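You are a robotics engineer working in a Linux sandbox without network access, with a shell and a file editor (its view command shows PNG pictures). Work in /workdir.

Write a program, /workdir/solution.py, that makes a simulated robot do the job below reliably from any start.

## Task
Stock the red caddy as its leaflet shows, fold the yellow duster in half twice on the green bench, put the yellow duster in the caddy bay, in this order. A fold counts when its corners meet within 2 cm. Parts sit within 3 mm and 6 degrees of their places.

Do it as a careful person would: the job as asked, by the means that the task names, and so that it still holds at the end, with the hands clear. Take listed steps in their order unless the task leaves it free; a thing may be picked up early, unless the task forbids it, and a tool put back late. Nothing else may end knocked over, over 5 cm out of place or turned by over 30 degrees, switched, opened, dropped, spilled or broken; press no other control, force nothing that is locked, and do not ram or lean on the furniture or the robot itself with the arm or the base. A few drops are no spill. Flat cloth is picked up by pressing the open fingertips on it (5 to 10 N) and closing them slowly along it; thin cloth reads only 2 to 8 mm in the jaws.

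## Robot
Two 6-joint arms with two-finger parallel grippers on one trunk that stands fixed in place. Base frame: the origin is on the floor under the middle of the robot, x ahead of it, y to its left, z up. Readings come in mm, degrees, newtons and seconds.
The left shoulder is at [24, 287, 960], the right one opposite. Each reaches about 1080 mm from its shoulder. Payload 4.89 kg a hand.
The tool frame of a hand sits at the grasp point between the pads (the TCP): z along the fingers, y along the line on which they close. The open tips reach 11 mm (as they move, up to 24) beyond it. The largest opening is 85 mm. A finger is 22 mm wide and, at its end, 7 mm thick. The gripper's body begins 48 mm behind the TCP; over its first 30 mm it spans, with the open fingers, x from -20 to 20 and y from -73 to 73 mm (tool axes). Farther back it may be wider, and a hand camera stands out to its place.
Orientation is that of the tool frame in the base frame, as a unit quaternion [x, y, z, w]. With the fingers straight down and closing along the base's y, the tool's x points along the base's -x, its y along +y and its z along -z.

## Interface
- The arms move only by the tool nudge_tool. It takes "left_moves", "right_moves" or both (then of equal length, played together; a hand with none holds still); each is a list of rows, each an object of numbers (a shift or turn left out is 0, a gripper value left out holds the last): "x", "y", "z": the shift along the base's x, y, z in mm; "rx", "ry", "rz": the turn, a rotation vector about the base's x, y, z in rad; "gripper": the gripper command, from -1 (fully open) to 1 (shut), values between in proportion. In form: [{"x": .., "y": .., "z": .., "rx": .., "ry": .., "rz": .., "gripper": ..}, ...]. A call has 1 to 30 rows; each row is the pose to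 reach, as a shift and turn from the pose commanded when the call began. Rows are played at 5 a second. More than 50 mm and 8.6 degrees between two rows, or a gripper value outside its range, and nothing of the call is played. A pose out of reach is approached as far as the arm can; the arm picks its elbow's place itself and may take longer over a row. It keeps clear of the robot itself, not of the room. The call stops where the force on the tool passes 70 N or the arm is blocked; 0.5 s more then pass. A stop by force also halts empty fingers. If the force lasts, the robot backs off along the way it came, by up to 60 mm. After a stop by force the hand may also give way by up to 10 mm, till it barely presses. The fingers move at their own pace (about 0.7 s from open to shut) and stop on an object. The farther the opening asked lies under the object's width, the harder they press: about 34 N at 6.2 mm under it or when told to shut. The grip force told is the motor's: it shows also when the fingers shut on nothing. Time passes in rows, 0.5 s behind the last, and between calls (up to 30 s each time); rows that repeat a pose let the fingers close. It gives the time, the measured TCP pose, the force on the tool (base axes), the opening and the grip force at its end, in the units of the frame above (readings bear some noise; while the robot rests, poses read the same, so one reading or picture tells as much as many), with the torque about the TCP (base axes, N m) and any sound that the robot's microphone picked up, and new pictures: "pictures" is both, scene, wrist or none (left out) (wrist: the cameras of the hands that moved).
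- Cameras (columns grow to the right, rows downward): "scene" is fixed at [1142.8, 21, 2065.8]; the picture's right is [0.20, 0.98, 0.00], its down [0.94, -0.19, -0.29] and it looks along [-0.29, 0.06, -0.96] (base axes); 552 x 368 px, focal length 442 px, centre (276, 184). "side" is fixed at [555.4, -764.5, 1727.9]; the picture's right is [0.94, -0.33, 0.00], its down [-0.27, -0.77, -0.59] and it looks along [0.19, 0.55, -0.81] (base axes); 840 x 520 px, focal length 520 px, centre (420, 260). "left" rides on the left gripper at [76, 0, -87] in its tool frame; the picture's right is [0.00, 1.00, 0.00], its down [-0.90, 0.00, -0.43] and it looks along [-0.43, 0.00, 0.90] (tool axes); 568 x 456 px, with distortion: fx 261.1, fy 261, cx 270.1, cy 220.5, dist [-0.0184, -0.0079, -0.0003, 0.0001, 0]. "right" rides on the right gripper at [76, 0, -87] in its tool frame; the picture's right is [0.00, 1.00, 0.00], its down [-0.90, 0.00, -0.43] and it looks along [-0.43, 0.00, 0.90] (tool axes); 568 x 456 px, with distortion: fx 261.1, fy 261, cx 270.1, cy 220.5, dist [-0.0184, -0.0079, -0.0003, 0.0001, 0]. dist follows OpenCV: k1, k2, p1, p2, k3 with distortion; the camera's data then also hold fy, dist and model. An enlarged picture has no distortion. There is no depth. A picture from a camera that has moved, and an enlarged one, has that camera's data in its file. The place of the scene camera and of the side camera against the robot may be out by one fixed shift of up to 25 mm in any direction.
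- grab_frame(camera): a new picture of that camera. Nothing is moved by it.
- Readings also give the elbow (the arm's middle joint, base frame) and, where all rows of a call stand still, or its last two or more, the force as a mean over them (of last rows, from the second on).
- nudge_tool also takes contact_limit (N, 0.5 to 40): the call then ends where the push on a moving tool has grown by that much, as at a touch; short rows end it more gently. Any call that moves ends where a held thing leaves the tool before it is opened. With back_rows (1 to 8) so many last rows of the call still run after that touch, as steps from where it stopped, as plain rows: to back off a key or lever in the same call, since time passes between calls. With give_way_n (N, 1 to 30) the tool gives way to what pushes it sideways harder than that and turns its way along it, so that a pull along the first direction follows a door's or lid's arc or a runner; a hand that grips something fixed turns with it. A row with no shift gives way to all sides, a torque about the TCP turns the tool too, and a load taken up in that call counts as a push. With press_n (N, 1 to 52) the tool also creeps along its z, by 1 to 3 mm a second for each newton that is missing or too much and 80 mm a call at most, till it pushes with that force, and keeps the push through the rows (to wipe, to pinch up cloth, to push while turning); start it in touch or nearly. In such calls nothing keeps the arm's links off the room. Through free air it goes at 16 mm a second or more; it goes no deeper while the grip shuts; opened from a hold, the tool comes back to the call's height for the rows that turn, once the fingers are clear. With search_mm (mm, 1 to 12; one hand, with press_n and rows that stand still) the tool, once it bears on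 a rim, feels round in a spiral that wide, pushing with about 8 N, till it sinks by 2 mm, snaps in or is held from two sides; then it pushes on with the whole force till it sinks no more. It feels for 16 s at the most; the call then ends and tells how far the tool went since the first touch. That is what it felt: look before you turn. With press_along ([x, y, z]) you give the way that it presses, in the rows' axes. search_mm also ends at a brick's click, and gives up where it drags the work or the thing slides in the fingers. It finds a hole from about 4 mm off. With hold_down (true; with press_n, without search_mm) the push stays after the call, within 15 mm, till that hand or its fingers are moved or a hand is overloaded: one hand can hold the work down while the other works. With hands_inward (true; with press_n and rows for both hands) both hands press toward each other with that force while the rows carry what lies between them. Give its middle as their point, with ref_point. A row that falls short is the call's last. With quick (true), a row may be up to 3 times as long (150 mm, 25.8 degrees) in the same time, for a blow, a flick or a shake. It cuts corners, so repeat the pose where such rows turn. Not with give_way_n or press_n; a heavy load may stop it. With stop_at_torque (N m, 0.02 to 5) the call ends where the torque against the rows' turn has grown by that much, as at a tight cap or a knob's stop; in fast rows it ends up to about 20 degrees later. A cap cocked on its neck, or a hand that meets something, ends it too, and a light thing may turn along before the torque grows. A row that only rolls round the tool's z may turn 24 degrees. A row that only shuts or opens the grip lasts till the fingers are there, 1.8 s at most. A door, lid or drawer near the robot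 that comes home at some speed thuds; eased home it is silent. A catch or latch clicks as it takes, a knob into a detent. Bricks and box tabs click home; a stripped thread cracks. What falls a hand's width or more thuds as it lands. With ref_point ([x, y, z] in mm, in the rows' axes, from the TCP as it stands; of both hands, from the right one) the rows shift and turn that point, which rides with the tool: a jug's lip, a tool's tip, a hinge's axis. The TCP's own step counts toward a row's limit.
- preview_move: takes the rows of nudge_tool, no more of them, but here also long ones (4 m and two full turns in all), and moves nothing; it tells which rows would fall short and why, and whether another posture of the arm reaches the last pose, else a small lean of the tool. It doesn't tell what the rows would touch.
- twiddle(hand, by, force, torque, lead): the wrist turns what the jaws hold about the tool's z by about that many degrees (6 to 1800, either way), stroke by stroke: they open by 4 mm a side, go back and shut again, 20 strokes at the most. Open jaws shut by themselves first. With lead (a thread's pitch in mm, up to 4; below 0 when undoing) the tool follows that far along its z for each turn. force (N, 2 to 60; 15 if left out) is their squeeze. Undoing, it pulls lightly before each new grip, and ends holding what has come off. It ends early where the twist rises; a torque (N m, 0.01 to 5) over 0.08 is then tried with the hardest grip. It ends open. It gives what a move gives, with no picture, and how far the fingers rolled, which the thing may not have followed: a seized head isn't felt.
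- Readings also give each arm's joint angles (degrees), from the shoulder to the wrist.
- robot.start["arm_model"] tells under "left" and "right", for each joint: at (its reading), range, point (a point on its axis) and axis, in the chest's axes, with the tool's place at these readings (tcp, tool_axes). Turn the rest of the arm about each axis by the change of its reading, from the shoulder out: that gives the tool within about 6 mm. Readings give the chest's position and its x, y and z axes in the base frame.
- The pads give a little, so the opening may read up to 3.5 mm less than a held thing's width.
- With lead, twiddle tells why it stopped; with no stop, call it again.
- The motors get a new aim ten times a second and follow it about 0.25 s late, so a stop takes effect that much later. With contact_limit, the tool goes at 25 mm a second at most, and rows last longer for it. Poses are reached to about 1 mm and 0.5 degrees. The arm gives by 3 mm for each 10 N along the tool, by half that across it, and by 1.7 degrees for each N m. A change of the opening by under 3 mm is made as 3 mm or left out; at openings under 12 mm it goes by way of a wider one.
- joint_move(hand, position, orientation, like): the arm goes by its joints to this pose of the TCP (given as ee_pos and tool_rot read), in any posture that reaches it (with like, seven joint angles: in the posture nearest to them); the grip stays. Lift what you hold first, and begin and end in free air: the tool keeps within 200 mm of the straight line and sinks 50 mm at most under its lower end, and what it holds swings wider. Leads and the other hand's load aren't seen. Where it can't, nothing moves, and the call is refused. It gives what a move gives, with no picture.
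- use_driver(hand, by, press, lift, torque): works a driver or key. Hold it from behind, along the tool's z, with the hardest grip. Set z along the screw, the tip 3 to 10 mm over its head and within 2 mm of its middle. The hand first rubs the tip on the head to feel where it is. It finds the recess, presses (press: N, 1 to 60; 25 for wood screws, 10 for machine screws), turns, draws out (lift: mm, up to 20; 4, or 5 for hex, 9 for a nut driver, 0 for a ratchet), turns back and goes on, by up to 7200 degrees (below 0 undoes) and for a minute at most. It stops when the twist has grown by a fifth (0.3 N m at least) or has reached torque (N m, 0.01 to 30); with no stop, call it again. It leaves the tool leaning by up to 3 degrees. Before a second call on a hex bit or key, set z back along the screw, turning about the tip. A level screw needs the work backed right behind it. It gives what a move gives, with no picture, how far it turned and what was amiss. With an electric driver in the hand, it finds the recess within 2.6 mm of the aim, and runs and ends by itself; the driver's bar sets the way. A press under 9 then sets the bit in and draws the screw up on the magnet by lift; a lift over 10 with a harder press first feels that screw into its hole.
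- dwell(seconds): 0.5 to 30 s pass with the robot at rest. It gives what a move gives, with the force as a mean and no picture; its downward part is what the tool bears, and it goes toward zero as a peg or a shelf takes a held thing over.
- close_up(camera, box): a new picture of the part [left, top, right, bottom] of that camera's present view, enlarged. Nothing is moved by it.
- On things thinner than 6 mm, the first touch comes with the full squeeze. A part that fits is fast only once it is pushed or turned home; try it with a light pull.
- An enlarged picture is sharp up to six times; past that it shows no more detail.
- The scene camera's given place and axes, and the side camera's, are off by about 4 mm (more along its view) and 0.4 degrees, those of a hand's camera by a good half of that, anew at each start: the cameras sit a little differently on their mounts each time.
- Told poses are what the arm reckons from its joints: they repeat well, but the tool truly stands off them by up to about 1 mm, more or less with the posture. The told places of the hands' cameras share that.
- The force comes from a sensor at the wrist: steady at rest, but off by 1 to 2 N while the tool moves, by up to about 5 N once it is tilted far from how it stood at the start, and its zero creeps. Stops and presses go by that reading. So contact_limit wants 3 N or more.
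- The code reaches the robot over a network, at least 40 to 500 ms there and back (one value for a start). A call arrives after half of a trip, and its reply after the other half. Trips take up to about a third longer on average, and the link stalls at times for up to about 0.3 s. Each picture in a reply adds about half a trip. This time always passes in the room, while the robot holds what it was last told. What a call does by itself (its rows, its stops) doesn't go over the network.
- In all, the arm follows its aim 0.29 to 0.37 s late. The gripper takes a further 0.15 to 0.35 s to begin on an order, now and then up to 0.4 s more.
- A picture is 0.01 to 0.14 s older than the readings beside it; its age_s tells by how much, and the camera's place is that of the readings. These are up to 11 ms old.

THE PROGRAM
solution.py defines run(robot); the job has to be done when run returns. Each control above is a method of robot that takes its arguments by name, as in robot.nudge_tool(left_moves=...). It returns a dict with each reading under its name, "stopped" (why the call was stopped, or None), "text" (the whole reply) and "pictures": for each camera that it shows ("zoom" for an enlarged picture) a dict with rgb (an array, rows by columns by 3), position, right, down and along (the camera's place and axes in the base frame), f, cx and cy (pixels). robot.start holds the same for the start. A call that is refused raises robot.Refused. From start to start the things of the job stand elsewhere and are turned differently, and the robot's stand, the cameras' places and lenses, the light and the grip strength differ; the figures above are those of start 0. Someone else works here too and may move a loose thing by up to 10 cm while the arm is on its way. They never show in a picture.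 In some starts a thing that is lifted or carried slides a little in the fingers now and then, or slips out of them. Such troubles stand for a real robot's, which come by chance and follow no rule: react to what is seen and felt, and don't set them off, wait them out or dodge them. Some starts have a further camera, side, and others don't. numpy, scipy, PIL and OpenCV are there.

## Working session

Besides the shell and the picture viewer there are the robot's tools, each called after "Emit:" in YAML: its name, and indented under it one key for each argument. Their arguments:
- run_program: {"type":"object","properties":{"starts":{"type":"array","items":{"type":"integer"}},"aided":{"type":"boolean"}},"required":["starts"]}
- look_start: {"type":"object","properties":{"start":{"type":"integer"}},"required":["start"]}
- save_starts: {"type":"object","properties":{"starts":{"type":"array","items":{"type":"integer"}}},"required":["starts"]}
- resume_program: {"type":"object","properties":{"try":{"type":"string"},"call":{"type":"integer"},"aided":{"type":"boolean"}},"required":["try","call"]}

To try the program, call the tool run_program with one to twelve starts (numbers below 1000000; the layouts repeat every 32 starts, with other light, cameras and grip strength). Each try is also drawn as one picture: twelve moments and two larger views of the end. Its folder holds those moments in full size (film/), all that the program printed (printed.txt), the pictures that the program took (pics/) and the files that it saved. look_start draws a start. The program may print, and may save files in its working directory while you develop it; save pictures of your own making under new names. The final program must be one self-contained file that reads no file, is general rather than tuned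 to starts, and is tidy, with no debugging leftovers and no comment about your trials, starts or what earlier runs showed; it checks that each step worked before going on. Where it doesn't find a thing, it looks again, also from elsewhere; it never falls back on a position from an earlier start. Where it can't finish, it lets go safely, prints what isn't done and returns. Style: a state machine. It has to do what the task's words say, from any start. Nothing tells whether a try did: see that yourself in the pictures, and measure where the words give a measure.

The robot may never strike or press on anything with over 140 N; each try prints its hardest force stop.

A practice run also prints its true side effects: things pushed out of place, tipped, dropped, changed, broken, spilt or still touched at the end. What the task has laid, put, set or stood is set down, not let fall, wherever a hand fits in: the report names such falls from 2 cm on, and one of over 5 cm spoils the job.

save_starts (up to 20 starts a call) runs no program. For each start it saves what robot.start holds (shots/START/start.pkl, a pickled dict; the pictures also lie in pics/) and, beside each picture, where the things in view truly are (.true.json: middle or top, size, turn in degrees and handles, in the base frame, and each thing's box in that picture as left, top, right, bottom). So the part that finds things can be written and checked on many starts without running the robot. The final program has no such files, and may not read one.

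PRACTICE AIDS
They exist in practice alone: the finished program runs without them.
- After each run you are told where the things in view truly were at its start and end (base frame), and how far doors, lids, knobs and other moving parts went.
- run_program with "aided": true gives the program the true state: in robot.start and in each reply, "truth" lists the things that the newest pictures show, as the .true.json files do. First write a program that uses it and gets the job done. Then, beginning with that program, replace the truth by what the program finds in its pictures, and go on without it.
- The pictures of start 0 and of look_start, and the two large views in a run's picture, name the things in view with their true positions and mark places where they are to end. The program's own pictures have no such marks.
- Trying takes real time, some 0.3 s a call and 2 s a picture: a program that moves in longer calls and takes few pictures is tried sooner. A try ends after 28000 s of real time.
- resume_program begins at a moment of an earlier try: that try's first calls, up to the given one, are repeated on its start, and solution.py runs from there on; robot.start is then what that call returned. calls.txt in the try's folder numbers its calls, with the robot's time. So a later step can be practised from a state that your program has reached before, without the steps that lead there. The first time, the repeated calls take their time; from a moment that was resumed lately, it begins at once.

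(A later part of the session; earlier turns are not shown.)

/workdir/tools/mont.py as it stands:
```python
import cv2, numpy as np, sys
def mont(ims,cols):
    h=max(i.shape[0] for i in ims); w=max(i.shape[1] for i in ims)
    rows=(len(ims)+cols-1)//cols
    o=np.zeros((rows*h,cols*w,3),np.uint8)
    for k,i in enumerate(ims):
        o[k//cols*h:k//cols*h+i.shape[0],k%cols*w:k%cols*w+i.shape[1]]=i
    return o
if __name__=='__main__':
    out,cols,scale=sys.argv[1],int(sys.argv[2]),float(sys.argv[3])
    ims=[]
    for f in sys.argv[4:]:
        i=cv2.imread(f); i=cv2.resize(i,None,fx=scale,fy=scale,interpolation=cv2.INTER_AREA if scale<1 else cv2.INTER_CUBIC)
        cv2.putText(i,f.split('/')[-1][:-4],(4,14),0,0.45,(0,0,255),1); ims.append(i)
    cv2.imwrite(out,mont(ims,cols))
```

```bash
cd /workdir && ./mk && cp solution.py final_candidate.py && awk 'length>120' solution.py; python3 -m pyflakes solution.py 2>&1 | head; python3 - <<'E'
import ast,re,collections
s=open('/workdir/solution.py').read(); t=ast.parse(s)
names=collections.Counter(re.findall(r'[A-Za-z_]\w*',s))
for n in ast.walk(t):
    if isinstance(n,(ast.FunctionDef,ast.ClassDef)) and names[n.name]<2: print('unused',n.name)
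    if isinstance(n,ast.Name) and isinstance(n.ctx,ast.Store) and names[n.id]<2: print('unused',n.id)
    if isinstance(n,ast.Attribute) and isinstance(n.ctx,ast.Store) and names[n.attr]<2: print('unused attr',n.attr)
    if isinstance(n,ast.alias) and names[(n.asname or n.name)]<2: print('unused import',n.name)
E
grep -nE 'truth|open\(|pickle|json|print\(|sleep' solution.py; cat src/60_place.py src/65_states.py src/70_stock.py src/80_job.py
```

```text
python3.13: No module named pyflakes
1841:            print(f"{state.name}: {setback}")
1846:        print(f"The hands could not be drawn back: {setback}")
1848:    print("Not done: " + "; ".join(undone) + "." if undone else "The job is done.")


# ---------------------------------------------------------------- what the robot knows of its place

PARKED = {"left": Pose(np.array([480.0, 520.0, 1050.0]), tool_axes(toward(180), 0)),
          "right": Pose(np.array([440.0, -560.0, 1050.0]), tool_axes(toward(180), 0))}
SAFE_Z = BENCH_Z + 135


class Workplace:
    """The robot at its bench, and where the things were last seen."""

    def __init__(self, robot):
        self.rig = Rig(robot)
        self.fixed_cameras = [camera for camera in robot.start["pictures"] if camera not in SIDES]
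        self.mounts = {side: np.zeros(6) for side in SIDES}
        self.caddy = self.bench = None
        self.stands = {}

    def room(self, without=None):
        return Room(self.caddy, self.bench,
                    {bottle: stand for bottle, stand in self.stands.items() if bottle != without})

    def park(self, sides=SIDES):
        goals = {side: PARKED[side] for side in sides
                 if np.linalg.norm(self.rig.pose(side).pos - PARKED[side].pos) > 20}
        if goals:
            self.rig.travel(goals, SAFE_Z)

    def go_alone(self, side, pose, opening=WIDEST_OPENING):
        """Take one empty hand somewhere, with the other one out of its way."""
        self.park([other for other in SIDES if other != side])
        self.rig.travel({side: pose}, SAFE_Z, opening)

    def rise(self, sides, height):
        """Lift the hands straight up until their fingertips are this high over the bench."""
        for _ in range(3):
            poses = {side: self.rig.pose(side) for side in sides}
            if not self.rig.move({side: [shifted(pose, max(BENCH_Z + height - lowest_point(pose, 0.0), 0.0) * UP)]
                                  for side, pose in poses.items()}, pace=25.0):
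                return
        raise Setback("a hand cannot be lifted")

    def look(self, side):
        return View(self.rig.picture(side), self.rig.pose(side), self.rig.opening(side), self.mounts[side])

    def look_from(self, side, target, distance, heading, tilt):
        self.go_alone(side, viewpoint(self.room(), side, target, distance, heading, tilt))
        return self.look(side)

    def overview(self):
        """The fixed cameras' views, with the arms drawn back."""
        self.park()
        return [View(self.rig.picture(camera)) for camera in self.fixed_cameras]


class State(Enum):
    FIND_CADDY = auto()
    SURVEY = auto()
    CHOOSE_BOTTLE = auto()
    HOVER = auto()
    GRASP = auto()
    CARRY = auto()
    LOWER = auto()
    RELEASE = auto()
    LET_GO = auto()
    ROLL_CLEAR = auto()
    MAKE_ROOM = auto()
    SEARCH_NEARBY = auto()
    SEARCH_BENCH = auto()
    INSPECT_RACK = auto()
    SEARCH_DUSTER = auto()
    MEASURE_DUSTER = auto()
    PINCH_CORNERS = auto()
    FOLD_SIDEWAYS = auto()
    ALIGN = auto()
    FOLD_AWAY = auto()
    STOW = auto()
    INSPECT_BAY = auto()
    DROP_CLOTH = auto()
    FINISH = auto()


# ---------------------------------------------------------------- the states that stock the caddy

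# Views of the caddy and what stands around it: the target in its axes, distance, heading and tilt.
SURVEY_VIEWS = (((-58, -89, 0), 406, -80, 25), ((-82, 89, 0), 406, 100, 25),
                ((94, 34, 0), 274, 45, 25), ((-70, 0, 0), 330, 180, 25))
LEFT_HAND_VIEWS = (((40, -20, 0), 330, -80, 25), ((60, 60, 0), 300, -20, 25))
ROLL_FORCE = 4.0
SURE_MATCH = 0.33


def offset_between(bottle, a, b):
    """How far either end of the bottle lies from one stand to the other."""
    top = bottle_height(bottle) * (a.axis - b.axis)
    return max(np.linalg.norm(a.foot - b.foot), np.linalg.norm(a.foot - b.foot + top))


def carried_along(pose, old, new):
    """The pose that is to the new stand what this one is to the old."""
    spin = Rotation.from_rotvec(np.cross(old.axis, new.axis)).as_matrix()
    return Pose(new.foot + spin @ (pose.pos - old.foot), spin @ pose.rot)


class Stocking:
    """Takes the bottles to their holes, one after the other."""

    def __init__(self, place):
        self.place, self.rig = place, place.rig
        self.seated = set()
        self.vain_searches, self.tried_spots = 0, []  # since a bottle was last taken
        self.bottle = self.plan = self.held = self.last_place = None

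    # ---- helpers

    def waiting(self):
        return [bottle for bottle in BOTTLES if bottle not in self.seated]

    def survey_views(self, side, layout):
        caddy = self.place.caddy
        return [self.place.look_from(side, caddy.to_base(target), distance, caddy.place[2] + heading, tilt)
                for target, distance, heading, tilt in layout]

    def views_around(self, target):
        side = "right" if target[1] < self.place.caddy.origin[1] + 300 else "left"
        outward = heading_of(target - SHOULDER[side])
        views = [self.place.look_from(side, above(target, 20.0), 280.0, outward + heading, 40)
                 for heading in (-95, 0, 90)]
        self.follow_caddy(views, side)
        return views

    def free_places(self, bottle, centre, radius, ruled_out):
        """The places around the centre that are on the bench, not ruled out and not taken by another bottle."""
        places = around(centre, radius)
        places = places[(self.place.bench.inset(places) > 3)
                        & (self.place.caddy.to_local(places)[:, 0] < CADDY_FAR + 40)]
        taken = [(stand.foot, bottle_radius(other) + 5)
                 for other, stand in self.place.stands.items() if other != bottle]
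        for spot, size in taken + [(spot, 100.0) for spot in ruled_out]:
            places = places[np.linalg.norm((places - spot)[:, :2], axis=1) > size]
        return places

    def sight(self, bottle, views, centre, radius, fallen=False, ruled_out=()):
        """The bottle's stand around the centre as these views show it (or None), and its match."""
        places = self.free_places(bottle, centre, radius, ruled_out)
        if not len(places):
            return None, 0.0
        room = self.place.room(without=bottle)
        found = [find_standing(bottle, views, room, places)]
        if fallen:
            stand, score = find_fallen(bottle, views, room, places)
            found.append((stand, 0.9 * score * (not upright(stand))))
        stand, score = best_of(found)
        return (stand, score) if score > least_match(bottle) else (None, 0.0)

    def follow(self, bottle, view):
        """The bottle's stand in a close view: where it was last, or where it has rolled or was moved to."""
        last = self.place.stands[bottle]
        if not upright(last):
            stand, score = refine(bottle, last, [view], [left_of(last.axis)], [UP])
            return stand if score > least_match(bottle) else None
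        stand, score = refine(bottle, last, [view], np.eye(3)[:2])
        return stand if score > SURE_MATCH else self.sight(bottle, [view], last.foot, 120.0)[0]

    def in_seat(self, bottle, views, least=0.0):
        offset, score = seat_match(bottle, views, self.place.caddy)
        return score > max(least, least_match(bottle)) and offset < 5

    def follow_caddy(self, views, side):
        """Take note if the caddy was pushed or moved; gives whether these views show it where it is noted."""
        place = self.place
        starts = [place.caddy, search_caddy(views) or place.caddy]
        (near, _, near_share), (far, _, far_share) = (fit_caddy(views, start, place.mounts[side], 10.0, 0.05)
                                                      for start in starts)
        caddy, share = (far, far_share) if far_share > near_share + 0.1 else (near, near_share)
        if share > 0.45 and max(span(caddy.seat(bottle), place.caddy.seat(bottle)) for bottle in BOTTLES) > 2:
            place.caddy = caddy
            place.stands.update({bottle: Stand(caddy.seat(bottle), UP) for bottle in self.seated})
        return share > 0.45 or near_share > 0.27 and span(near.origin, place.caddy.origin) < 5

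    def holds(self):
        """Whether the jaws are still shut on the bottle's body."""
        width = 2 * radius_at(self.bottle, self.plan.grasp.height)
        return abs(self.rig.opening(self.plan.side) - width) < 4 and self.rig.squeezes(self.plan.side)

    def make_plan(self):
        """Into its hole if it is the bottle's turn and one grasp will do; else to a spare place first."""
        bottle, stand = self.bottle, self.place.stands[self.bottle]
        room = self.place.room(without=bottle)
        spare = [goal for goal in spare_stands(room, bottle) if not upright(stand) or span(goal.foot, stand.foot) > 40]
        if not upright(stand):
            goal_sets = [spare, spare_stands(room, bottle, (150, 210)), spare_stands(room, bottle, (-30, 30))]
        elif bottle == self.waiting()[0]:
            goal_sets = [[Stand(self.place.caddy.seat(bottle), UP)], spare]
        else:
            goal_sets = [spare]
        return first_plan(room, bottle, stand, goal_sets)

    # ---- states

    def find_caddy(self):
        place = self.place
        caddy = search_caddy(place.overview())
        for y in (-150.0, -400.0, 100.0):
            if caddy is None:
                place.go_alone("right", Pose(np.array([680.0, y, 1100.0]), tool_axes(toward(0), 25)))
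                caddy = search_caddy([place.look("right")])
        if caddy is None:
            raise Setback("the caddy is not to be seen")
        place.caddy, place.bench = caddy, Bench(caddy.to_base([-300, -600, 0]), caddy.place[2])
        return State.SURVEY

    def survey(self):
        place = self.place
        views = self.survey_views("right", SURVEY_VIEWS)
        caddy, mount, share = fit_caddy(views, search_caddy(views) or place.caddy, np.zeros(6), 20.0, 2.5)
        bench = find_bench(views, caddy)
        if share < 0.7 or bench is None:
            raise Setback("the caddy and the bench's edge do not show clearly")
        place.caddy, place.bench, place.mounts["right"] = caddy, bench, mount
        for bottle in sorted(BOTTLES, key=lambda bottle: -bottle_radius(bottle)):
            stand, _ = self.sight(bottle, views, caddy.origin, 450.0)
            if stand:
                place.stands[bottle] = stand
        _, mount, share = fit_caddy(self.survey_views("left", LEFT_HAND_VIEWS), caddy, np.zeros(6), 0.5, 2.5)
        if share > 0.6:
            place.mounts["left"] = mount
        return State.CHOOSE_BOTTLE

    def choose_bottle(self):
        if not self.waiting():
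            return State.INSPECT_RACK
        self.bottle = self.waiting()[0]
        return State.HOVER if self.bottle in self.place.stands else State.SEARCH_BENCH

    def hover(self):
        """Come over the bottle, until it is seen to rest where the plan has it."""
        place, bottle = self.place, self.bottle
        for _ in range(5):
            stand = place.stands[bottle]
            self.last_place = middle_of(bottle, stand)
            self.plan = plan = self.make_plan()
            if plan is None:
                return State.ROLL_CLEAR if abs(stand.axis[2]) < 0.3 else State.MAKE_ROOM
            lift = bottle_points(bottle, stand)[:, 2].max() + 40 - plan.pick.pos[2]
            place.go_alone(plan.side, shifted(plan.pick, lift * UP), 2 * bottle_radius(bottle) + plan.grasp.slack)
            seen = self.follow(bottle, place.look(plan.side))
            if seen is None:
                return State.SEARCH_NEARBY
            place.stands[bottle] = seen
            if offset_between(bottle, seen, stand) < (4 if upright(stand) else 7):
                self.plan = plan._replace(pick=carried_along(plan.pick, stand, seen))
                return State.GRASP
        raise Setback(f"the {bottle.name} does not stay in its place")

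    def grasp(self):
        place, bottle, plan = self.place, self.bottle, self.plan
        stand, width = place.stands[bottle], 2 * bottle_radius(bottle)
        self.rig.reach({plan.side: [plan.pick]}, pace=20.0, contact_limit=6)
        seen = self.follow(bottle, place.look(plan.side)) if upright(stand) else stand
        if seen is None or span(seen.foot, stand.foot) > 7:
            raise Setback(f"the {bottle.name} is not between the fingers")
        self.rig.settle(plan.side, carried_along(plan.pick, stand, seen))
        self.rig.grip([plan.side], [width + 8, width + 2, width - 3, 0, 0, 0])
        if not self.holds():
            raise Setback(f"the jaws did not shut on the {bottle.name}")
        hand = self.rig.pose(plan.side)
        self.held = Stand((seen.foot - hand.pos) @ hand.rot, seen.axis @ hand.rot)
        self.vain_searches, self.tried_spots = 0, []
        return State.CARRY

    def carry(self):
        plan = self.plan
        route = carry_route(self.place.room(without=self.bottle), plan.side, self.bottle, self.held,
                            self.rig.pose(plan.side), plan.place)
        self.rig.reach({plan.side: route}, pace=25.0, rest=1)
        self.rig.settle(plan.side, route[-1])
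        if not self.holds():
            raise Setback(f"the {self.bottle.name} has slipped")
        return State.LOWER

    def lower(self):
        """Let the bottle down until it touches; on the rim of its hole, feel for the way in."""
        plan, rig = self.plan, self.rig
        bottom = shifted(plan.place, -4 * UP)

        def is_down():
            return self.holds() and rig.pose(plan.side).pos[2] < plan.place.pos[2] + 12

        rig.move({plan.side: [bottom]}, pace=4.0, contact_limit=6)
        if self.holds() and not is_down():
            rig.grip([plan.side], [None] * 3, press_n=8, press_along=DOWN, search_mm=4)
        if not is_down():
            raise Setback(f"the {self.bottle.name} did not go down to its place")
        return State.RELEASE

    def release(self):
        place, bottle, plan = self.place, self.bottle, self.plan
        self.rig.grip([plan.side], [2 * bottle_radius(bottle) + RELEASE_SLACK] * 3)
        place.rise([plan.side], bottle_height(bottle) + 25)
        place.stands[bottle], self.last_place = plan.goal, middle_of(bottle, plan.goal)
        if span(plan.goal.foot, place.caddy.seat(bottle)) > 1:
            return State.CHOOSE_BOTTLE
        views = [place.look(plan.side)]
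        if not (self.follow_caddy(views, plan.side) and self.in_seat(bottle, views, SURE_MATCH)):
            return State.SEARCH_NEARBY
        self.seated.add(bottle)
        return State.CHOOSE_BOTTLE

    def let_go(self):
        """Set down on a clear spot what the jaws still hold, open them and draw the hand up."""
        place, bottle, side = self.place, self.bottle, self.plan.side
        hand = self.rig.pose(side)
        if self.rig.squeezes(side) and self.rig.opening(side) > 3:
            spots = [stand.foot for stand in spare_stands(place.room(without=bottle), bottle)]
            spot = min(spots, key=lambda spot: span(spot, hand.pos), default=hand.pos)
            self.rig.move({side: [shifted(hand, 32 * UP)]}, pace=15.0)
            self.rig.move({side: [Pose(above(spot, hand.pos[2] + 32 - BENCH_Z), hand.rot)]}, pace=15.0, contact_limit=5)
            over = self.rig.pose(side)
            drop = lowest_point(over, 0.0) - BENCH_Z - FLOOR_HEIGHT - 2
            self.rig.move({side: [shifted(over, -drop * UP)]}, pace=4.0, contact_limit=5)
        self.last_place = self.rig.pose(side).pos
        self.rig.grip([side], [2 * bottle_radius(bottle) + 12] * 4)
        place.rise([side], SAFE_Z - BENCH_Z)
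        return State.SEARCH_NEARBY

    def roll_clear(self):
        """Roll a lying bottle away from what keeps the fingers from its sides."""
        place, bottle, rig = self.place, self.bottle, self.rig
        side, pose, stroke = plan_roll(place.room(without=bottle), bottle, place.stands[bottle])
        place.go_alone(side, shifted(pose, 40 * UP), 0.0)
        rig.move({side: [shifted(pose, 10 * UP)]}, pace=10.0, contact_limit=5)
        rig.grip([side], [None] * 6, press_n=ROLL_FORCE, press_along=DOWN)
        rig.move({side: [shifted(rig.pose(side), stroke)]}, pace=2.0, rest=1, press_n=ROLL_FORCE, press_along=DOWN)
        place.rise([side], SAFE_Z - BENCH_Z)
        return State.SEARCH_NEARBY

    def make_room(self):
        """Turn to the nearest waiting neighbour, to set it out of the way."""
        middles = {bottle: middle_of(bottle, stand) for bottle, stand in self.place.stands.items()}
        gaps = {other: span(middles[other], middles[self.bottle])
                for other in self.waiting() if other in middles and other != self.bottle}
        if min(gaps.values(), default=np.inf) > 130:
            raise Setback(f"no hand can take the {self.bottle.name} where it is")
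        self.bottle = min(gaps, key=gaps.get)
        return State.HOVER

    def search_nearby(self):
        """Look from three sides at the place where the bottle was last."""
        place, bottle = self.place, self.bottle
        self.vain_searches += 1
        if self.vain_searches > 3:
            return State.SEARCH_BENCH
        views = self.views_around(self.last_place)
        stand, score = self.sight(bottle, views, self.last_place, 150.0, fallen=True)
        seat = place.caddy.seat(bottle)
        if span(seat, self.last_place) < 110 and self.in_seat(bottle, views, 0.9 * score):
            place.stands[bottle] = Stand(seat, UP)
            self.seated.add(bottle)
            return State.CHOOSE_BOTTLE
        if stand is None:
            return State.SEARCH_BENCH
        wrong_way = label_sense(bottle, stand, views) < (-0.15 if stand.axis[2] > 0.5 else 0.0)
        place.stands[bottle] = turned_over(bottle, stand) if wrong_way else stand
        return State.CHOOSE_BOTTLE

    def search_bench(self):
        """Look over the whole bench for the likeliest spot that has not been tried yet."""
        place, bottle = self.place, self.bottle
        place.stands.pop(bottle, None)
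        self.vain_searches = 0
        views = self.survey_views("right", SURVEY_VIEWS)
        views.append(place.look_from("left", place.caddy.to_base([0, 380, 0]), 420.0, 100, 15))
        stand, _ = self.sight(bottle, views, place.caddy.origin, 600.0, fallen=True, ruled_out=self.tried_spots)
        if stand is None:
            self.tried_spots = []
            raise Setback(f"the {bottle.name} is not to be seen")
        self.last_place = middle_of(bottle, stand)
        self.tried_spots.append(self.last_place)
        return State.SEARCH_NEARBY

    def inspect_rack(self):
        views = self.survey_views("right", (((HOLE_ROW, 0, 40), 260, 0, 40),))
        self.follow_caddy(views, "right")
        for bottle in BOTTLES:
            seat = self.place.caddy.seat(bottle)
            if (bottle in self.seated and not self.in_seat(bottle, views)
                    and not self.in_seat(bottle, self.views_around(seat))):
                self.seated.remove(bottle)
                self.bottle, self.last_place = bottle, seat
                return State.SEARCH_NEARBY
        return State.SEARCH_DUSTER


# ---------------------------------------------------------------- the state machine

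# For each state: its action, the state that follows a setback, and how often it may be entered.
# Only states that begin with empty hands have a limit, so the run never ends with a thing held.
Step = namedtuple("Step", "action after_setback most_visits", defaults=[np.inf])


def steps_of(stocking, folding):
    return {
        State.FIND_CADDY: Step(stocking.find_caddy, State.FIND_CADDY, 4),
        State.SURVEY: Step(stocking.survey, State.FIND_CADDY),
        State.CHOOSE_BOTTLE: Step(stocking.choose_bottle, State.FINISH),
        State.HOVER: Step(stocking.hover, State.SEARCH_NEARBY, 36),
        State.GRASP: Step(stocking.grasp, State.LET_GO),
        State.CARRY: Step(stocking.carry, State.LET_GO),
        State.LOWER: Step(stocking.lower, State.LET_GO),
        State.RELEASE: Step(stocking.release, State.LET_GO),
        State.LET_GO: Step(stocking.let_go, State.SEARCH_NEARBY),
        State.ROLL_CLEAR: Step(stocking.roll_clear, State.MAKE_ROOM, 12),
        State.MAKE_ROOM: Step(stocking.make_room, State.SEARCH_NEARBY, 8),
        State.SEARCH_NEARBY: Step(stocking.search_nearby, State.SEARCH_BENCH),
        State.SEARCH_BENCH: Step(stocking.search_bench, State.SEARCH_BENCH, 12),
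        State.INSPECT_RACK: Step(stocking.inspect_rack, State.INSPECT_RACK, 8),
        State.SEARCH_DUSTER: Step(folding.search_duster, State.SEARCH_DUSTER, 5),
        State.MEASURE_DUSTER: Step(folding.measure_duster, State.SEARCH_DUSTER),
        State.PINCH_CORNERS: Step(folding.pinch_corners, State.DROP_CLOTH, 10),
        State.FOLD_SIDEWAYS: Step(folding.fold_sideways, State.DROP_CLOTH),
        State.ALIGN: Step(folding.align, State.DROP_CLOTH, 24),
        State.FOLD_AWAY: Step(folding.fold_away, State.DROP_CLOTH, 6),
        State.STOW: Step(folding.stow, State.DROP_CLOTH, 4),
        State.INSPECT_BAY: Step(folding.inspect_bay, State.SEARCH_DUSTER, 3),
        State.DROP_CLOTH: Step(folding.drop_cloth, State.MEASURE_DUSTER),
    }


def left_undone(stocking, folding):
    undone = [f"the {bottle.name} is not in its hole" for bottle in stocking.waiting()]
    if folding.folds != 2:
        undone.append("the duster is not folded twice")
    if not folding.stowed:
        undone.append("the duster is not in the bay")
    return undone


def run(robot):
    place = Workplace(robot)
    stocking, folding = Stocking(place), Folding(place)
    steps, visits = steps_of(stocking, folding), Counter()
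    state = State.FIND_CADDY
    while state is not State.FINISH and visits[state] < steps[state].most_visits:
        visits[state] += 1
        try:
            state = steps[state].action()
        except (Setback, robot.Refused) as setback:
            print(f"{state.name}: {setback}")
            state = steps[state].after_setback
    try:
        place.park()
    except (Setback, robot.Refused) as setback:
        print(f"The hands could not be drawn back: {setback}")
    undone = left_undone(stocking, folding)
    print("Not done: " + "; ".join(undone) + "." if undone else "The job is done.")
```

Emit:
run_program:
  starts: [22,23,24,25,26,27,28,29,30,31]
  aided: false

```text
start 22: the program ran to its end; ended at 452 s after 200 calls; force stops 0; side effects: none; picture: runs/061_start22/film.png
truly, at the start (base frame, mm): oil dropper middle [717.0, -338.0, 791.0], turned 61.0 degrees; thread locker middle [768.0, 7.0, 775.0], turned -81.0 degrees; grease pot middle [682.0, -171.0, 767.0], turned 178.0 degrees; sealant stick middle [716.0, -235.0, 777.0], turned -5.0 degrees; leak tester middle [823.0, 41.0, 787.0], turned -81.0 degrees; graphite puffer middle [662.0, -38.0, 778.0], turned 28.0 degrees; yellow duster middle [852.0, 242.0, 742.0], its own corners [[751.0, 413.0, 741.0], [673.0, 166.0, 741.0], [947.0, 57.0, 741.0], [1037.0, 338.0, 741.0]], 94% lying open; green bench top [996.0, 110.0, 740.0], turned -90.0 degrees; caddy bay top [874.0, -190.0, 744.0], turned -90.0 degrees
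truly, at the end (base frame, mm): oil dropper middle [1014.0, -67.0, 795.0], turned -74.0 degrees; thread locker middle [1015.0, -110.0, 779.0], turned -64.0 degrees; grease pot middle [1014.0, -160.0, 771.0], turned 2.0 degrees; sealant stick middle [1014.0, -213.0, 781.0], turned -117.0 degrees; leak tester middle [1015.0, -262.0, 791.0], turned -65.0 degrees; graphite puffer middle [1015.0, -316.0, 782.0], turned -107.0 degrees; yellow duster middle [864.0, -176.0, 749.0], its own corners [[794.0, -106.0, 747.0], [794.0, -102.0, 752.0], [793.0, -108.0, 753.0], [795.0, -106.0, 745.0]], 27% lying open; green bench top [996.0, 110.0, 740.0], turned -90.0 degrees; caddy bay top [873.0, -190.0, 744.0], turned -90.0 degrees
The job is done.

start 23: the program ran to its end; ended at 537 s after 198 calls; force stops 0; side effects: none; picture: runs/061_start23/film.png
truly, at the start (base frame, mm): oil dropper middle [651.0, -414.0, 791.0], turned -112.0 degrees; thread locker middle [639.0, -153.0, 775.0], turned -26.0 degrees; grease pot middle [749.0, -468.0, 767.0], turned 96.0 degrees; sealant stick middle [617.0, 36.0, 777.0], turned -19.0 degrees; leak tester middle [668.0, -84.0, 787.0], turned -83.0 degrees; graphite puffer middle [636.0, -317.0, 778.0], turned 119.0 degrees; yellow duster middle [788.0, 217.0, 742.0], its own corners [[647.0, 357.0, 741.0], [634.0, 98.0, 741.0], [926.0, 62.0, 741.0], [942.0, 357.0, 741.0]], 94% lying open; green bench top [946.0, 60.0, 740.0], turned -90.0 degrees; caddy bay top [824.0, -240.0, 744.0], turned -90.0 degrees; red caddy middle [856.0, -240.0, 753.0], turned -90.0 degrees
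truly, at the end (base frame, mm): oil dropper middle [965.0, -116.0, 795.0], turned 108.0 degrees; thread locker middle [965.0, -160.0, 779.0], turned 30.0 degrees; grease pot middle [965.0, -210.0, 771.0], turned -16.0 degrees; sealant stick middle [965.0, -261.0, 781.0], turned 68.0 degrees; leak tester middle [965.0, -312.0, 791.0], turned 139.0 degrees; graphite puffer middle [965.0, -364.0, 782.0], turned 26.0 degrees; yellow duster middle [818.0, -243.0, 748.0], its own corners [[752.0, -171.0, 746.0], [748.0, -168.0, 750.0], [748.0, -172.0, 753.0], [751.0, -174.0, 745.0]], 26% lying open; green bench top [946.0, 60.0, 740.0], turned -90.0 degrees; caddy bay top [823.0, -240.0, 744.0], turned -90.0 degrees
The job is done.

start 24: the program ran to its end; ended at 639 s after 246 calls; force stops 0; side effects: none; picture: runs/061_start24/film.png
truly, at the start (base frame, mm): oil dropper middle [668.0, -235.0, 791.0], turned -11.0 degrees; thread locker middle [662.0, -332.0, 775.0], turned 86.0 degrees; grease pot middle [658.0, -26.0, 767.0], turned 49.0 degrees; sealant stick middle [726.0, -342.0, 777.0], turned 13.0 degrees; leak tester middle [731.0, 51.0, 787.0], turned -91.0 degrees; graphite puffer middle [619.0, 217.0, 778.0], turned -159.0 degrees; yellow duster middle [848.0, 255.0, 742.0], its own corners [[690.0, 376.0, 741.0], [710.0, 118.0, 741.0], [1005.0, 118.0, 741.0], [984.0, 413.0, 741.0]], 94% lying open; green bench top [946.0, 160.0, 740.0], turned -90.0 degrees; caddy bay top [823.0, -140.0, 744.0], turned -90.0 degrees; red caddy middle [856.0, -140.0, 753.0], turned -90.0 degrees
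truly, at the end (base frame, mm): oil dropper middle [964.0, -17.0, 795.0], turned -153.0 degrees; thread locker middle [965.0, -61.0, 779.0], turned -10.0 degrees; grease pot middle [964.0, -111.0, 771.0], turned -95.0 degrees; sealant stick middle [965.0, -164.0, 781.0], turned -75.0 degrees; leak tester middle [965.0, -214.0, 791.0], turned -75.0 degrees; graphite puffer middle [965.0, -266.0, 782.0], turned -140.0 degrees; yellow duster middle [815.0, -141.0, 748.0], its own corners [[743.0, -71.0, 747.0], [745.0, -69.0, 751.0], [743.0, -76.0, 754.0], [745.0, -71.0, 745.0]], 27% lying open; green bench top [946.0, 160.0, 740.0], turned -90.0 degrees; caddy bay top [823.0, -140.0, 744.0], turned -90.0 degrees
CARRY: stopped in row 8 (right hand): the held thing left the tool; the commanded pose is now the measured one
The job is done.

start 25: the program ran to its end; ended at 104 s after 45 calls; force stops 0; side effects: none; picture: runs/061_start25/film.png
truly, at the start (base frame, mm): oil dropper middle [630.0, -527.0, 791.0], turned 49.0 degrees; thread locker middle [764.0, -83.0, 775.0], turned -167.0 degrees; grease pot middle [654.0, -307.0, 767.0], turned -75.0 degrees; sealant stick middle [669.0, -372.0, 777.0], turned -87.0 degrees; leak tester middle [648.0, -125.0, 787.0], turned 58.0 degrees; graphite puffer middle [763.0, -510.0, 778.0], turned 136.0 degrees; yellow duster middle [817.0, 187.0, 742.0], its own corners [[650.0, 296.0, 741.0], [690.0, 40.0, 741.0], [984.0, 62.0, 741.0], [940.0, 355.0, 741.0]], 94% lying open; green bench top [946.0, 10.0, 740.0], turned -90.0 degrees; caddy bay top [824.0, -290.0, 744.0], turned -90.0 degrees; red caddy middle [856.0, -290.0, 753.0], turned -90.0 degrees
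truly, at the end (base frame, mm): oil dropper middle [630.0, -527.0, 791.0], turned 49.0 degrees; thread locker middle [764.0, -83.0, 775.0], turned -167.0 degrees; grease pot middle [654.0, -307.0, 767.0], turned -75.0 degrees; sealant stick middle [669.0, -372.0, 777.0], turned -87.0 degrees; leak tester middle [648.0, -125.0, 787.0], turned 58.0 degrees; graphite puffer middle [763.0, -510.0, 778.0], turned 136.0 degrees; yellow duster middle [817.0, 187.0, 742.0], its own corners [[650.0, 296.0, 741.0], [690.0, 40.0, 741.0], [984.0, 62.0, 741.0], [940.0, 355.0, 741.0]], 94% lying open; green bench top [946.0, 10.0, 740.0], turned -90.0 degrees; caddy bay top [824.0, -290.0, 744.0], turned -90.0 degrees
SURVEY: the caddy and the bench's edge do not show clearly
SURVEY: the caddy and the bench's edge do not show clearly
SURVEY: the caddy and the bench's edge do not show clearly
SURVEY: the caddy and the bench's edge do not show clearly
Not done: the oil dropper is not in its hole; the thread locker is not in its hole; the grease pot is not in its hole; the sealant stick is not in its hole; the leak tester is not in its hole; the graphite puffer is not in its hole; the duster is not folded twice; the duster is not in the bay.

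start 26: the program ran to its end; ended at 490 s after 198 calls; force stops 0; side effects: none; picture: runs/061_start26/film.png
truly, at the start (base frame, mm): oil dropper middle [702.0, -403.0, 791.0], turned 31.0 degrees; thread locker middle [804.0, -499.0, 775.0], turned 57.0 degrees; grease pot middle [708.0, -336.0, 767.0], turned 89.0 degrees; sealant stick middle [775.0, -65.0, 777.0], turned -83.0 degrees; leak tester middle [681.0, -123.0, 787.0], turned 40.0 degrees; graphite puffer middle [863.0, -53.0, 778.0], turned 72.0 degrees; yellow duster middle [849.0, 144.0, 742.0], its own corners [[671.0, 232.0, 741.0], [741.0, -17.0, 741.0], [1029.0, 40.0, 741.0], [951.0, 325.0, 741.0]], 94% lying open; green bench top [996.0, 10.0, 740.0], turned -90.0 degrees; caddy bay top [874.0, -290.0, 744.0], turned -90.0 degrees
truly, at the end (base frame, mm): oil dropper middle [1014.0, -167.0, 795.0], turned -65.0 degrees; thread locker middle [1014.0, -212.0, 779.0], turned -32.0 degrees; grease pot middle [1015.0, -261.0, 771.0], turned -30.0 degrees; sealant stick middle [1014.0, -313.0, 781.0], turned -131.0 degrees; leak tester middle [1015.0, -363.0, 791.0], turned -97.0 degrees; graphite puffer middle [1016.0, -416.0, 782.0], turned 96.0 degrees; yellow duster middle [861.0, -248.0, 748.0], its own corners [[786.0, -181.0, 747.0], [793.0, -175.0, 750.0], [791.0, -180.0, 752.0], [788.0, -181.0, 745.0]], 27% lying open; green bench top [996.0, 10.0, 740.0], turned -90.0 degrees; caddy bay top [873.0, -291.0, 744.0], turned -90.0 degrees
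The job is done.

start 27: the program ran to its end; ended at 1069 s after 528 calls; force stops 0; side effects: none; picture: runs/061_start27/film.png
truly, at the start (base frame, mm): oil dropper middle [796.0, -290.0, 791.0], turned 132.0 degrees; thread locker middle [704.0, -111.0, 775.0], turned -34.0 degrees; grease pot middle [715.0, 23.0, 767.0], turned -84.0 degrees; sealant stick middle [681.0, -178.0, 777.0], turned 81.0 degrees; leak tester middle [852.0, 136.0, 787.0], turned -69.0 degrees; graphite puffer middle [755.0, 95.0, 778.0], turned 126.0 degrees; yellow duster middle [848.0, 339.0, 742.0], its own corners [[669.0, 426.0, 741.0], [741.0, 177.0, 741.0], [1029.0, 236.0, 741.0], [949.0, 521.0, 741.0]], 94% lying open; green bench top [996.0, 210.0, 740.0], turned -90.0 degrees; caddy bay top [873.0, -90.0, 744.0], turned -90.0 degrees; red caddy middle [906.0, -90.0, 753.0], turned -90.0 degrees
truly, at the end (base frame, mm): oil dropper middle [1016.0, 34.0, 795.0], turned 148.0 degrees; thread locker middle [902.0, -90.0, 779.0], turned 118.0 degrees; grease pot middle [715.0, 23.0, 767.0], turned -84.0 degrees; sealant stick middle [681.0, -178.0, 777.0], turned 81.0 degrees; leak tester middle [852.0, 136.0, 787.0], turned -69.0 degrees; graphite puffer middle [755.0, 95.0, 778.0], turned 126.0 degrees; yellow duster middle [848.0, 339.0, 742.0], its own corners [[669.0, 426.0, 741.0], [741.0, 177.0, 741.0], [1029.0, 236.0, 741.0], [949.0, 521.0, 741.0]], 94% lying open; green bench top [996.0, 210.0, 740.0], turned -90.0 degrees; caddy bay top [873.0, -90.0, 744.0], turned -90.0 degrees
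Not done: the thread locker is not in its hole; the grease pot is not in its hole; the sealant stick is not in its hole; the leak tester is not in its hole; the graphite puffer is not in its hole; the duster is not folded twice; the duster is not in the bay.

start 28: the program ran to its end; ended at 502 s after 190 calls; force stops 0; side effects: none; picture: runs/061_start28/film.png
truly, at the start (base frame, mm): oil dropper middle [655.0, -237.0, 791.0], turned -102.0 degrees; thread locker middle [732.0, 19.0, 775.0], turned -135.0 degrees; grease pot middle [700.0, -402.0, 767.0], turned -53.0 degrees; sealant stick middle [621.0, -85.0, 777.0], turned 128.0 degrees; leak tester middle [803.0, 10.0, 787.0], turned -120.0 degrees; graphite puffer middle [679.0, -111.0, 778.0], turned -11.0 degrees; yellow duster middle [796.0, 262.0, 742.0], its own corners [[647.0, 393.0, 741.0], [649.0, 135.0, 741.0], [943.0, 114.0, 741.0], [942.0, 410.0, 741.0]], 93% lying open; green bench top [946.0, 110.0, 740.0], turned -90.0 degrees; caddy bay top [823.0, -190.0, 744.0], turned -90.0 degrees; red caddy middle [856.0, -190.0, 753.0], turned -90.0 degrees
truly, at the end (base frame, mm): oil dropper middle [965.0, -66.0, 795.0], turned 66.0 degrees; thread locker middle [964.0, -110.0, 779.0], turned -95.0 degrees; grease pot middle [964.0, -160.0, 771.0], turned -173.0 degrees; sealant stick middle [965.0, -213.0, 781.0], turned 24.0 degrees; leak tester middle [964.0, -262.0, 791.0], turned -104.0 degrees; graphite puffer middle [965.0, -315.0, 782.0], turned -130.0 degrees; yellow duster middle [811.0, -193.0, 748.0], its own corners [[742.0, -124.0, 746.0], [742.0, -119.0, 751.0], [741.0, -123.0, 752.0], [740.0, -125.0, 745.0]], 27% lying open; green bench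 top [946.0, 110.0, 740.0], turned -90.0 degrees; caddy bay top [823.0, -190.0, 744.0], turned -90.0 degrees
The job is done.

start 29: the program ran to its end; ended at 558 s after 209 calls; force stops 0; side effects: none; picture: runs/061_start29/film.png
truly, at the start (base frame, mm): oil dropper middle [769.0, -383.0, 791.0], turned 23.0 degrees; thread locker middle [670.0, -32.0, 775.0], turned -161.0 degrees; grease pot middle [717.0, -191.0, 767.0], turned -85.0 degrees; sealant stick middle [689.0, -341.0, 777.0], turned 48.0 degrees; leak tester middle [766.0, 28.0, 787.0], turned -100.0 degrees; graphite puffer middle [689.0, -92.0, 778.0], turned 52.0 degrees; yellow duster middle [886.0, 244.0, 742.0], its own corners [[776.0, 410.0, 741.0], [712.0, 159.0, 741.0], [990.0, 64.0, 741.0], [1065.0, 350.0, 741.0]], 94% lying open; green bench top [996.0, 110.0, 740.0], turned -90.0 degrees; caddy bay top [873.0, -190.0, 744.0], turned -90.0 degrees
truly, at the end (base frame, mm): oil dropper middle [1015.0, -66.0, 795.0], turned -113.0 degrees; thread locker middle [1016.0, -110.0, 779.0], turned -9.0 degrees; grease pot middle [1016.0, -160.0, 771.0], turned 139.0 degrees; sealant stick middle [1016.0, -213.0, 781.0], turned -168.0 degrees; leak tester middle [1015.0, -263.0, 791.0], turned -86.0 degrees; graphite puffer middle [1015.0, -314.0, 782.0], turned -76.0 degrees; yellow duster middle [863.0, -176.0, 748.0], its own corners [[789.0, -109.0, 747.0], [794.0, -102.0, 749.0], [793.0, -107.0, 752.0], [790.0, -109.0, 745.0]], 27% lying open; green bench top [996.0, 110.0, 740.0], turned -90.0 degrees; caddy bay top [873.0, -190.0, 744.0], turned -90.0 degrees
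The job is done.

start 30: the program ran to its end; ended at 534 s after 192 calls; force stops 0; side effects: none; picture: runs/061_start30/film.png
truly, at the start (base frame, mm): oil dropper middle [845.0, -476.0, 791.0], turned -111.0 degrees; thread locker middle [729.0, -495.0, 775.0], turned 123.0 degrees; grease pot middle [696.0, -189.0, 767.0], turned -119.0 degrees; sealant stick middle [688.0, -267.0, 777.0], turned -73.0 degrees; leak tester middle [713.0, -104.0, 787.0], turned -49.0 degrees; graphite puffer middle [861.0, -36.0, 778.0], turned -90.0 degrees; yellow duster middle [884.0, 212.0, 742.0], its own corners [[761.0, 369.0, 741.0], [717.0, 114.0, 741.0], [1002.0, 41.0, 741.0], [1055.0, 331.0, 741.0]], 94% lying open; green bench top [996.0, 60.0, 740.0], turned -90.0 degrees; caddy bay top [874.0, -240.0, 744.0], turned -90.0 degrees
truly, at the end (base frame, mm): oil dropper middle [1015.0, -117.0, 795.0], turned -86.0 degrees; thread locker middle [1015.0, -161.0, 779.0], turned 26.0 degrees; grease pot middle [1015.0, -210.0, 771.0], turned -119.0 degrees; sealant stick middle [1016.0, -262.0, 781.0], turned 47.0 degrees; leak tester middle [1015.0, -312.0, 791.0], turned 175.0 degrees; graphite puffer middle [1014.0, -365.0, 782.0], turned -58.0 degrees; yellow duster middle [863.0, -198.0, 748.0], its own corners [[792.0, -129.0, 747.0], [792.0, -123.0, 751.0], [794.0, -125.0, 752.0], [793.0, -131.0, 745.0]], 27% lying open; green bench top [996.0, 60.0, 740.0], turned -90.0 degrees; caddy bay top [874.0, -240.0, 744.0], turned -90.0 degrees
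The job is done.

start 31: the program ran to its end; ended at 504 s after 193 calls; force stops 0; side effects: none; picture: runs/061_start31/film.png
truly, at the start (base frame, mm): oil dropper middle [702.0, -93.0, 791.0], turned 49.0 degrees; thread locker middle [717.0, 16.0, 775.0], turned -10.0 degrees; grease pot middle [692.0, -188.0, 767.0], turned -64.0 degrees; sealant stick middle [704.0, -420.0, 777.0], turned -9.0 degrees; leak tester middle [823.0, 13.0, 787.0], turned -40.0 degrees; graphite puffer middle [673.0, -30.0, 778.0], turned -131.0 degrees; yellow duster middle [812.0, 277.0, 742.0], its own corners [[653.0, 397.0, 741.0], [675.0, 139.0, 741.0], [970.0, 141.0, 741.0], [947.0, 436.0, 741.0]], 94% lying open; green bench top [996.0, 110.0, 740.0], turned -90.0 degrees; caddy bay top [873.0, -190.0, 744.0], turned -90.0 degrees; red caddy middle [906.0, -190.0, 753.0], turned -90.0 degrees
truly, at the end (base frame, mm): oil dropper middle [1014.0, -66.0, 795.0], turned -95.0 degrees; thread locker middle [1014.0, -110.0, 779.0], turned -90.0 degrees; grease pot middle [1015.0, -160.0, 771.0], turned 160.0 degrees; sealant stick middle [1015.0, -211.0, 781.0], turned 134.0 degrees; leak tester middle [1015.0, -263.0, 791.0], turned -24.0 degrees; graphite puffer middle [1015.0, -316.0, 782.0], turned 93.0 degrees; yellow duster middle [864.0, -178.0, 748.0], its own corners [[790.0, -111.0, 746.0], [796.0, -103.0, 749.0], [794.0, -109.0, 752.0], [790.0, -110.0, 745.0]], 27% lying open; green bench top [996.0, 110.0, 740.0], turned -90.0 degrees; caddy bay top [873.0, -190.0, 744.0], turned -90.0 degrees
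The job is done.
```

```bash
cd /workdir; ls runs/061_start25/pics/*.png | head -8; python3 tools/mont.py /tmp/m.png 3 1.0 $(ls runs/061_start25/pics/*.png | head -6); cat src/40_view.py
```

```text
runs/061_start25/pics/000_left.png
runs/061_start25/pics/000_right.png
runs/061_start25/pics/000_scene.png
runs/061_start25/pics/000_side.png
runs/061_start25/pics/002_scene.png
runs/061_start25/pics/003_side.png
runs/061_start25/pics/006_right.png
runs/061_start25/pics/009_right.png
# ---------------------------------------------------------------- pictures

# A colour is a stretch between two points in (red / green, blue / green), as logarithms and
# against the bench's green in the same picture, and the width of that stretch.
COLOURS = {
    "bench": ((-0.04, -0.03), (0.05, 0.03), 0.08),
    "green": ((-0.28, -0.18), (-0.70, -0.50), 0.08),
    "grey": ((0.27, 0.17), (0.35, 0.27), 0.10),
    "yellow": ((0.40, -0.45), (0.50, -1.80), 0.10),
    "orange": ((0.66, -0.30), (0.82, -1.40), 0.10),
    "red": ((1.00, 0.05), (1.90, 0.45), 0.16),
    "blue": ((-0.50, 0.95), (0.00, 0.72), 0.15),
}
BENCH_GREEN = np.log([92.0, 132.0, 84.0])


def sample(image, pixels):
    """The image's values at these pixels; zero outside it."""
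    flat = pixels.reshape(-1, 2).astype(np.float32)
    rows = np.pad(flat, ((0, -len(flat) % 1024), (0, 0))).reshape(-1, 1024, 2)
    values = cv2.remap(image, rows, None, cv2.INTER_LINEAR)
    return values.reshape((-1,) + image.shape[2:])[:len(flat)].reshape(pixels.shape[:-1] + image.shape[2:])


class View:
    """A picture with its camera, its colours and the part of it that the hand leaves free."""

    def __init__(self, picture, hand=None, opening=0.0, mount=np.zeros(6)):
        self.told = Pose(np.array(picture["position"], float),
                         np.column_stack([unit(picture[axis]) for axis in ("right", "down", "along")]))
        self.focal = np.array([picture["f"], picture.get("fy", picture["f"])], float)
        self.centre = np.array([picture["cx"], picture["cy"]], float) - 0.5
        self.lens = tuple(picture.get("dist", (0.0,) * 5))
        self.remount(mount)
        self.rgb = cv2.GaussianBlur(np.asarray(picture["rgb"], np.float32), (0, 0), 0.7) + 4
        self.greenness = self.rgb[..., 1] - self.rgb[..., 0]
        self.likeness = self.sort_colours()
        self.free = np.ones(self.rgb.shape[:2], np.float32)
        self.free[:2] = self.free[-2:] = self.free[:, :2] = self.free[:, -2:] = 0
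        if hand is not None:
            self.hide(hand, opening)

    def remount(self, mount):
        """Correct the camera's place by a shift and a turn in its own axes."""
        self.eye = self.told.pos + self.told.rot @ mount[:3]
        self.axes = self.told.rot @ Rotation.from_rotvec(np.radians(mount[3:])).as_matrix()

    def sort_colours(self):
        logs = np.log(self.rgb)
        red, green, blue = logs.transpose(2, 0, 1)
        bench = (green - red > 0.25) & (green - red < 0.58) & (green - blue > 0.3) & (green > 4.2)
        logs -= np.median(logs[bench], axis=0) if bench.mean() > 0.02 else BENCH_GREEN
        tint = logs[..., [0, 2]] - logs[..., [1]]
        weights = {}
        for name, (a, b, width) in COLOURS.items():
            a, b = np.float32(a), np.float32(b)
            share = np.clip((tint - a) @ (b - a) / ((b - a) @ (b - a)), 0, 1)
            weights[name] = (1 + ((tint - a - share[..., None] * (b - a)) ** 2).sum(axis=2) / width ** 2) ** -2
        total = sum(weights.values()) + 1e-3
        likeness = {name: weight / total for name, weight in weights.items()}
        light = logs.max(axis=2)
        likeness["black"] = np.maximum(likeness["grey"] * np.clip((0.45 - light) / 0.5, 0, 1),
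                                       np.clip((-0.55 - light) / 0.35, 0, 1))
        likeness["white"] = likeness["grey"] * np.clip((light + 0.3) / 0.4, 0, 1)
        return likeness

    def hide(self, hand, opening):
        for corners in box_corners(hand_boxes(opening)):
            local = (hand.pos + corners @ hand.rot.T - self.eye) @ self.axes
            if local[:, 2].min() > 8:
                pixels = self.centre + self.focal * local[:, :2] / local[:, 2:]
                cv2.fillConvexPoly(self.free, cv2.convexHull(np.round(pixels).astype(np.int32)), 0)
        self.free = cv2.erode(self.free, np.ones((5, 5)))

    def project(self, points):
        x, y, z = np.moveaxis((points - self.eye) @ self.axes, -1, 0)
        z = np.maximum(z, 0.5 * np.hypot(x, y) + 1e-6)
        x, y = x / z, y / z
        k1, k2, p1, p2, k3 = self.lens
        square = x * x + y * y
        gain = 1 + square * (k1 + square * (k2 + square * k3))
        bent = (x * gain + 2 * p1 * x * y + p2 * (square + 2 * x * x),
                y * gain + 2 * p2 * x * y + p1 * (square + 2 * y * y))
        return np.stack(bent, axis=-1) * self.focal + self.centre

    def shows(self, points):
        return sample(self.free, self.project(points))

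    def colour(self, name, points):
        """How much these points look like the colour; zero where they are not in view."""
        pixels = self.project(points)
        return sample(self.likeness[name], pixels) * sample(self.free, pixels)

    def edges(self, points, tangents, reach, gauge):
        """The pixels where `gauge` changes most across the given lines, the normals and the change."""
        pixels = self.project(points)
        normals = unit((self.project(points + tangents) - pixels)[:, ::-1] * [1, -1])
        offsets = np.arange(-reach - 1.0, reach + 1.01, 0.25)
        line = pixels[:, None] + offsets[:, None] * normals[:, None]
        values = sample(gauge, line)
        change = np.abs(values[:, 8:] - values[:, :-8])
        peak = change.max(axis=1)
        weights = (change - 0.8 * peak[:, None]).clip(min=0)
        weights *= np.abs(offsets[4:-4] - offsets[4:-4][change.argmax(axis=1), None]) < 1.6
        found = weights @ offsets[4:-4] / (weights.sum(axis=1) + 1e-9)
        clear = (sample(self.free, line).min(axis=1) > 0.9) & (np.abs(found) < reach - 0.6)
        return pixels + found[:, None] * normals, normals, peak * clear


def mean_colour(views, name, points):
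    """How much the points look like the colour, in the views that show them."""
    return (sum(view.colour(name, points) for view in views)
            / np.maximum(sum(view.shows(points) for view in views), 1.0))


# ---------------------------------------------------------------- finding the caddy and the bench

WORK_AREA = ((520.0, 1120.0), (-700.0, 700.0))


def search_caddy(views, step=12.0):
    """The caddy's rough place, from the colours of its bay, its rack and the bench around it."""
    (x0, x1), (y0, y1) = WORK_AREA
    places = grid(np.arange(x0, x1, step), np.arange(y0, y1, step), [BENCH_Z])
    marks = (("red", 1.0, grid(np.linspace(-98, 98, 5), np.linspace(-138, 138, 6), [14])),
             ("grey", 0.5, grid([113, 169], np.linspace(-140, 140, 6), [RIM_HEIGHT])),
             ("red", -0.7, np.vstack([grid([-128, 192], np.linspace(-140, 140, 5), [14]),
                                      grid(np.linspace(-100, 100, 5), [-168, 168], [14])])))
    for headings in (np.arange(-40.0, 41.0, 10.0), np.arange(-44.0, 45.0, 2.0)):
        scores = np.array([sum(weight * mean_colour(views, name, places[:, None] + local @ axes).mean(axis=1)
                               for name, weight, local in marks)
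                           for axes in (Caddy(0, 0, heading).axes for heading in headings)])
        row, column = np.unravel_index(scores.argmax(), scores.shape)
        best = places[column]
        places = best + grid(*[np.arange(-18.0, 19.0, 3.0)] * 2, [0.0])
    return Caddy(best[0], best[1], headings[row]) if scores.max() > 0.75 else None


def caddy_edges(view, caddy, reach):
    """Points on the caddy's outline and on its holes' rims, and what the view shows across them."""
    u, v, _ = caddy.to_local(view.eye)
    crosswise, lengthwise = np.arange(-140.0, 141.0, 7.0), np.arange(CADDY_NEAR + 8, CADDY_FAR - 6, 7.0)
    ends = np.vstack([grid([CADDY_FAR], crosswise, [RIM_HEIGHT * (u < CADDY_FAR)]),
                      grid([CADDY_NEAR], crosswise, [RIM_HEIGHT * (u > CADDY_NEAR)]),
                      grid([BAY_HALF[0]], crosswise, [RIM_HEIGHT if u > BAY_HALF[0] else FLOOR_HEIGHT])])
    sides = np.vstack([grid(lengthwise, [sign * CADDY_HALF_WIDTH], [RIM_HEIGHT * (sign * v < CADDY_HALF_WIDTH)])
                       for sign in (-1, 1)])
    ring = np.array([toward(angle) for angle in range(0, 360, 15)])
    rims = np.vstack([[HOLE_ROW, bottle.hole, HOLE_RIM_HEIGHT] + bottle.hole_radius * ring for bottle in BOTTLES])
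    lines = ((ends, toward(90), view.greenness), (sides, toward(0), view.greenness),
             (rims, np.tile(left_of(ring), (len(BOTTLES), 1)), view.rgb[..., 1]))
    found = [(local, *view.edges(caddy.to_base(local), tangents @ caddy.axes, reach, gauge))
             for local, tangents, gauge in lines]
    return [np.concatenate(part) for part in zip(*found)]


def fit_caddy(views, caddy, mount, caddy_slack, mount_slack):
    """The caddy and the camera's mount that fit the edges best, and the share of them that agree."""
    values = start = np.concatenate([caddy.place, mount])
    slack = np.concatenate([caddy_slack * np.array([1.0, 1.0, 0.3]), mount_slack * np.repeat([1.0, 0.1], 3)])

    def misses(trial):
        gaps = []
        for view, (local, pixels, normals) in zip(views, matches):
            view.remount(trial[3:])
            gaps.append(((view.project(Caddy(*trial[:3]).to_base(local)) - pixels) * normals).sum(axis=1))
        return np.concatenate(gaps)

    def costs(trial, scale):
        gaps = misses(trial) / scale
        return np.concatenate([0.5 * np.sign(gaps) * np.sqrt(np.log1p(gaps ** 2)), (trial - start) / slack])

    for reach in (8.0, 4.0, 2.5, 2.5):
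        caddy, matches, shown = Caddy(*values[:3]), [], 0
        for view in views:
            view.remount(values[3:])
            local, pixels, normals, change = caddy_edges(view, caddy, reach)
            matches.append([part[change > 6] for part in (local, pixels, normals)])
            shown += view.shows(caddy.to_base(local)).sum()
        values = least_squares(costs, values, x_scale=slack, args=(reach / 8,)).x
    return Caddy(*values[:3]), values[3:], (np.abs(misses(values)) < 1.0).sum() / max(shown, 60)


def green_begins(views, starts, inward, length):
    """On lines that run inward from the starts, the points where the bench's green is seen to begin."""
    points = starts[:, None] + np.arange(length)[:, None] * inward
    green = ndimage.uniform_filter1d(mean_colour(views, "bench", points), 9)
    shown = ndimage.minimum_filter1d(sum(view.shows(points) for view in views), 31) > 0.9
    rise = (green[:, 10:] - green[:, :-10]) * shown[:, 5:-5]
    lines, steepest = np.arange(len(starts)), rise.argmax(axis=1)
    clear = (rise.max(axis=1) > 0.5) & (green[lines, (steepest - 12).clip(0)] < 0.3)
    return points[lines, steepest + 5][clear]


def find_bench(views, caddy):
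    """The bench, from its front edge and, if that is in view, its right end."""
    x, y, _ = caddy.origin
    front = green_begins(views, grid([x - 400], y + np.arange(-250, 600, 10.0), [BENCH_Z]), toward(0), 400)
    end = green_begins(views, grid(x + np.arange(-200, 200, 10.0), [y - 600], [BENCH_Z]), toward(90), 440)
    if len(front) < 20:
        return None
    slope, offset = siegelslopes(front[:, 0], front[:, 1])
    end_y = np.median(end[:, 1]) if len(end) > 15 else y - 600
    return Bench((offset + slope * end_y, end_y), -np.degrees(np.arctan(slope)))
```

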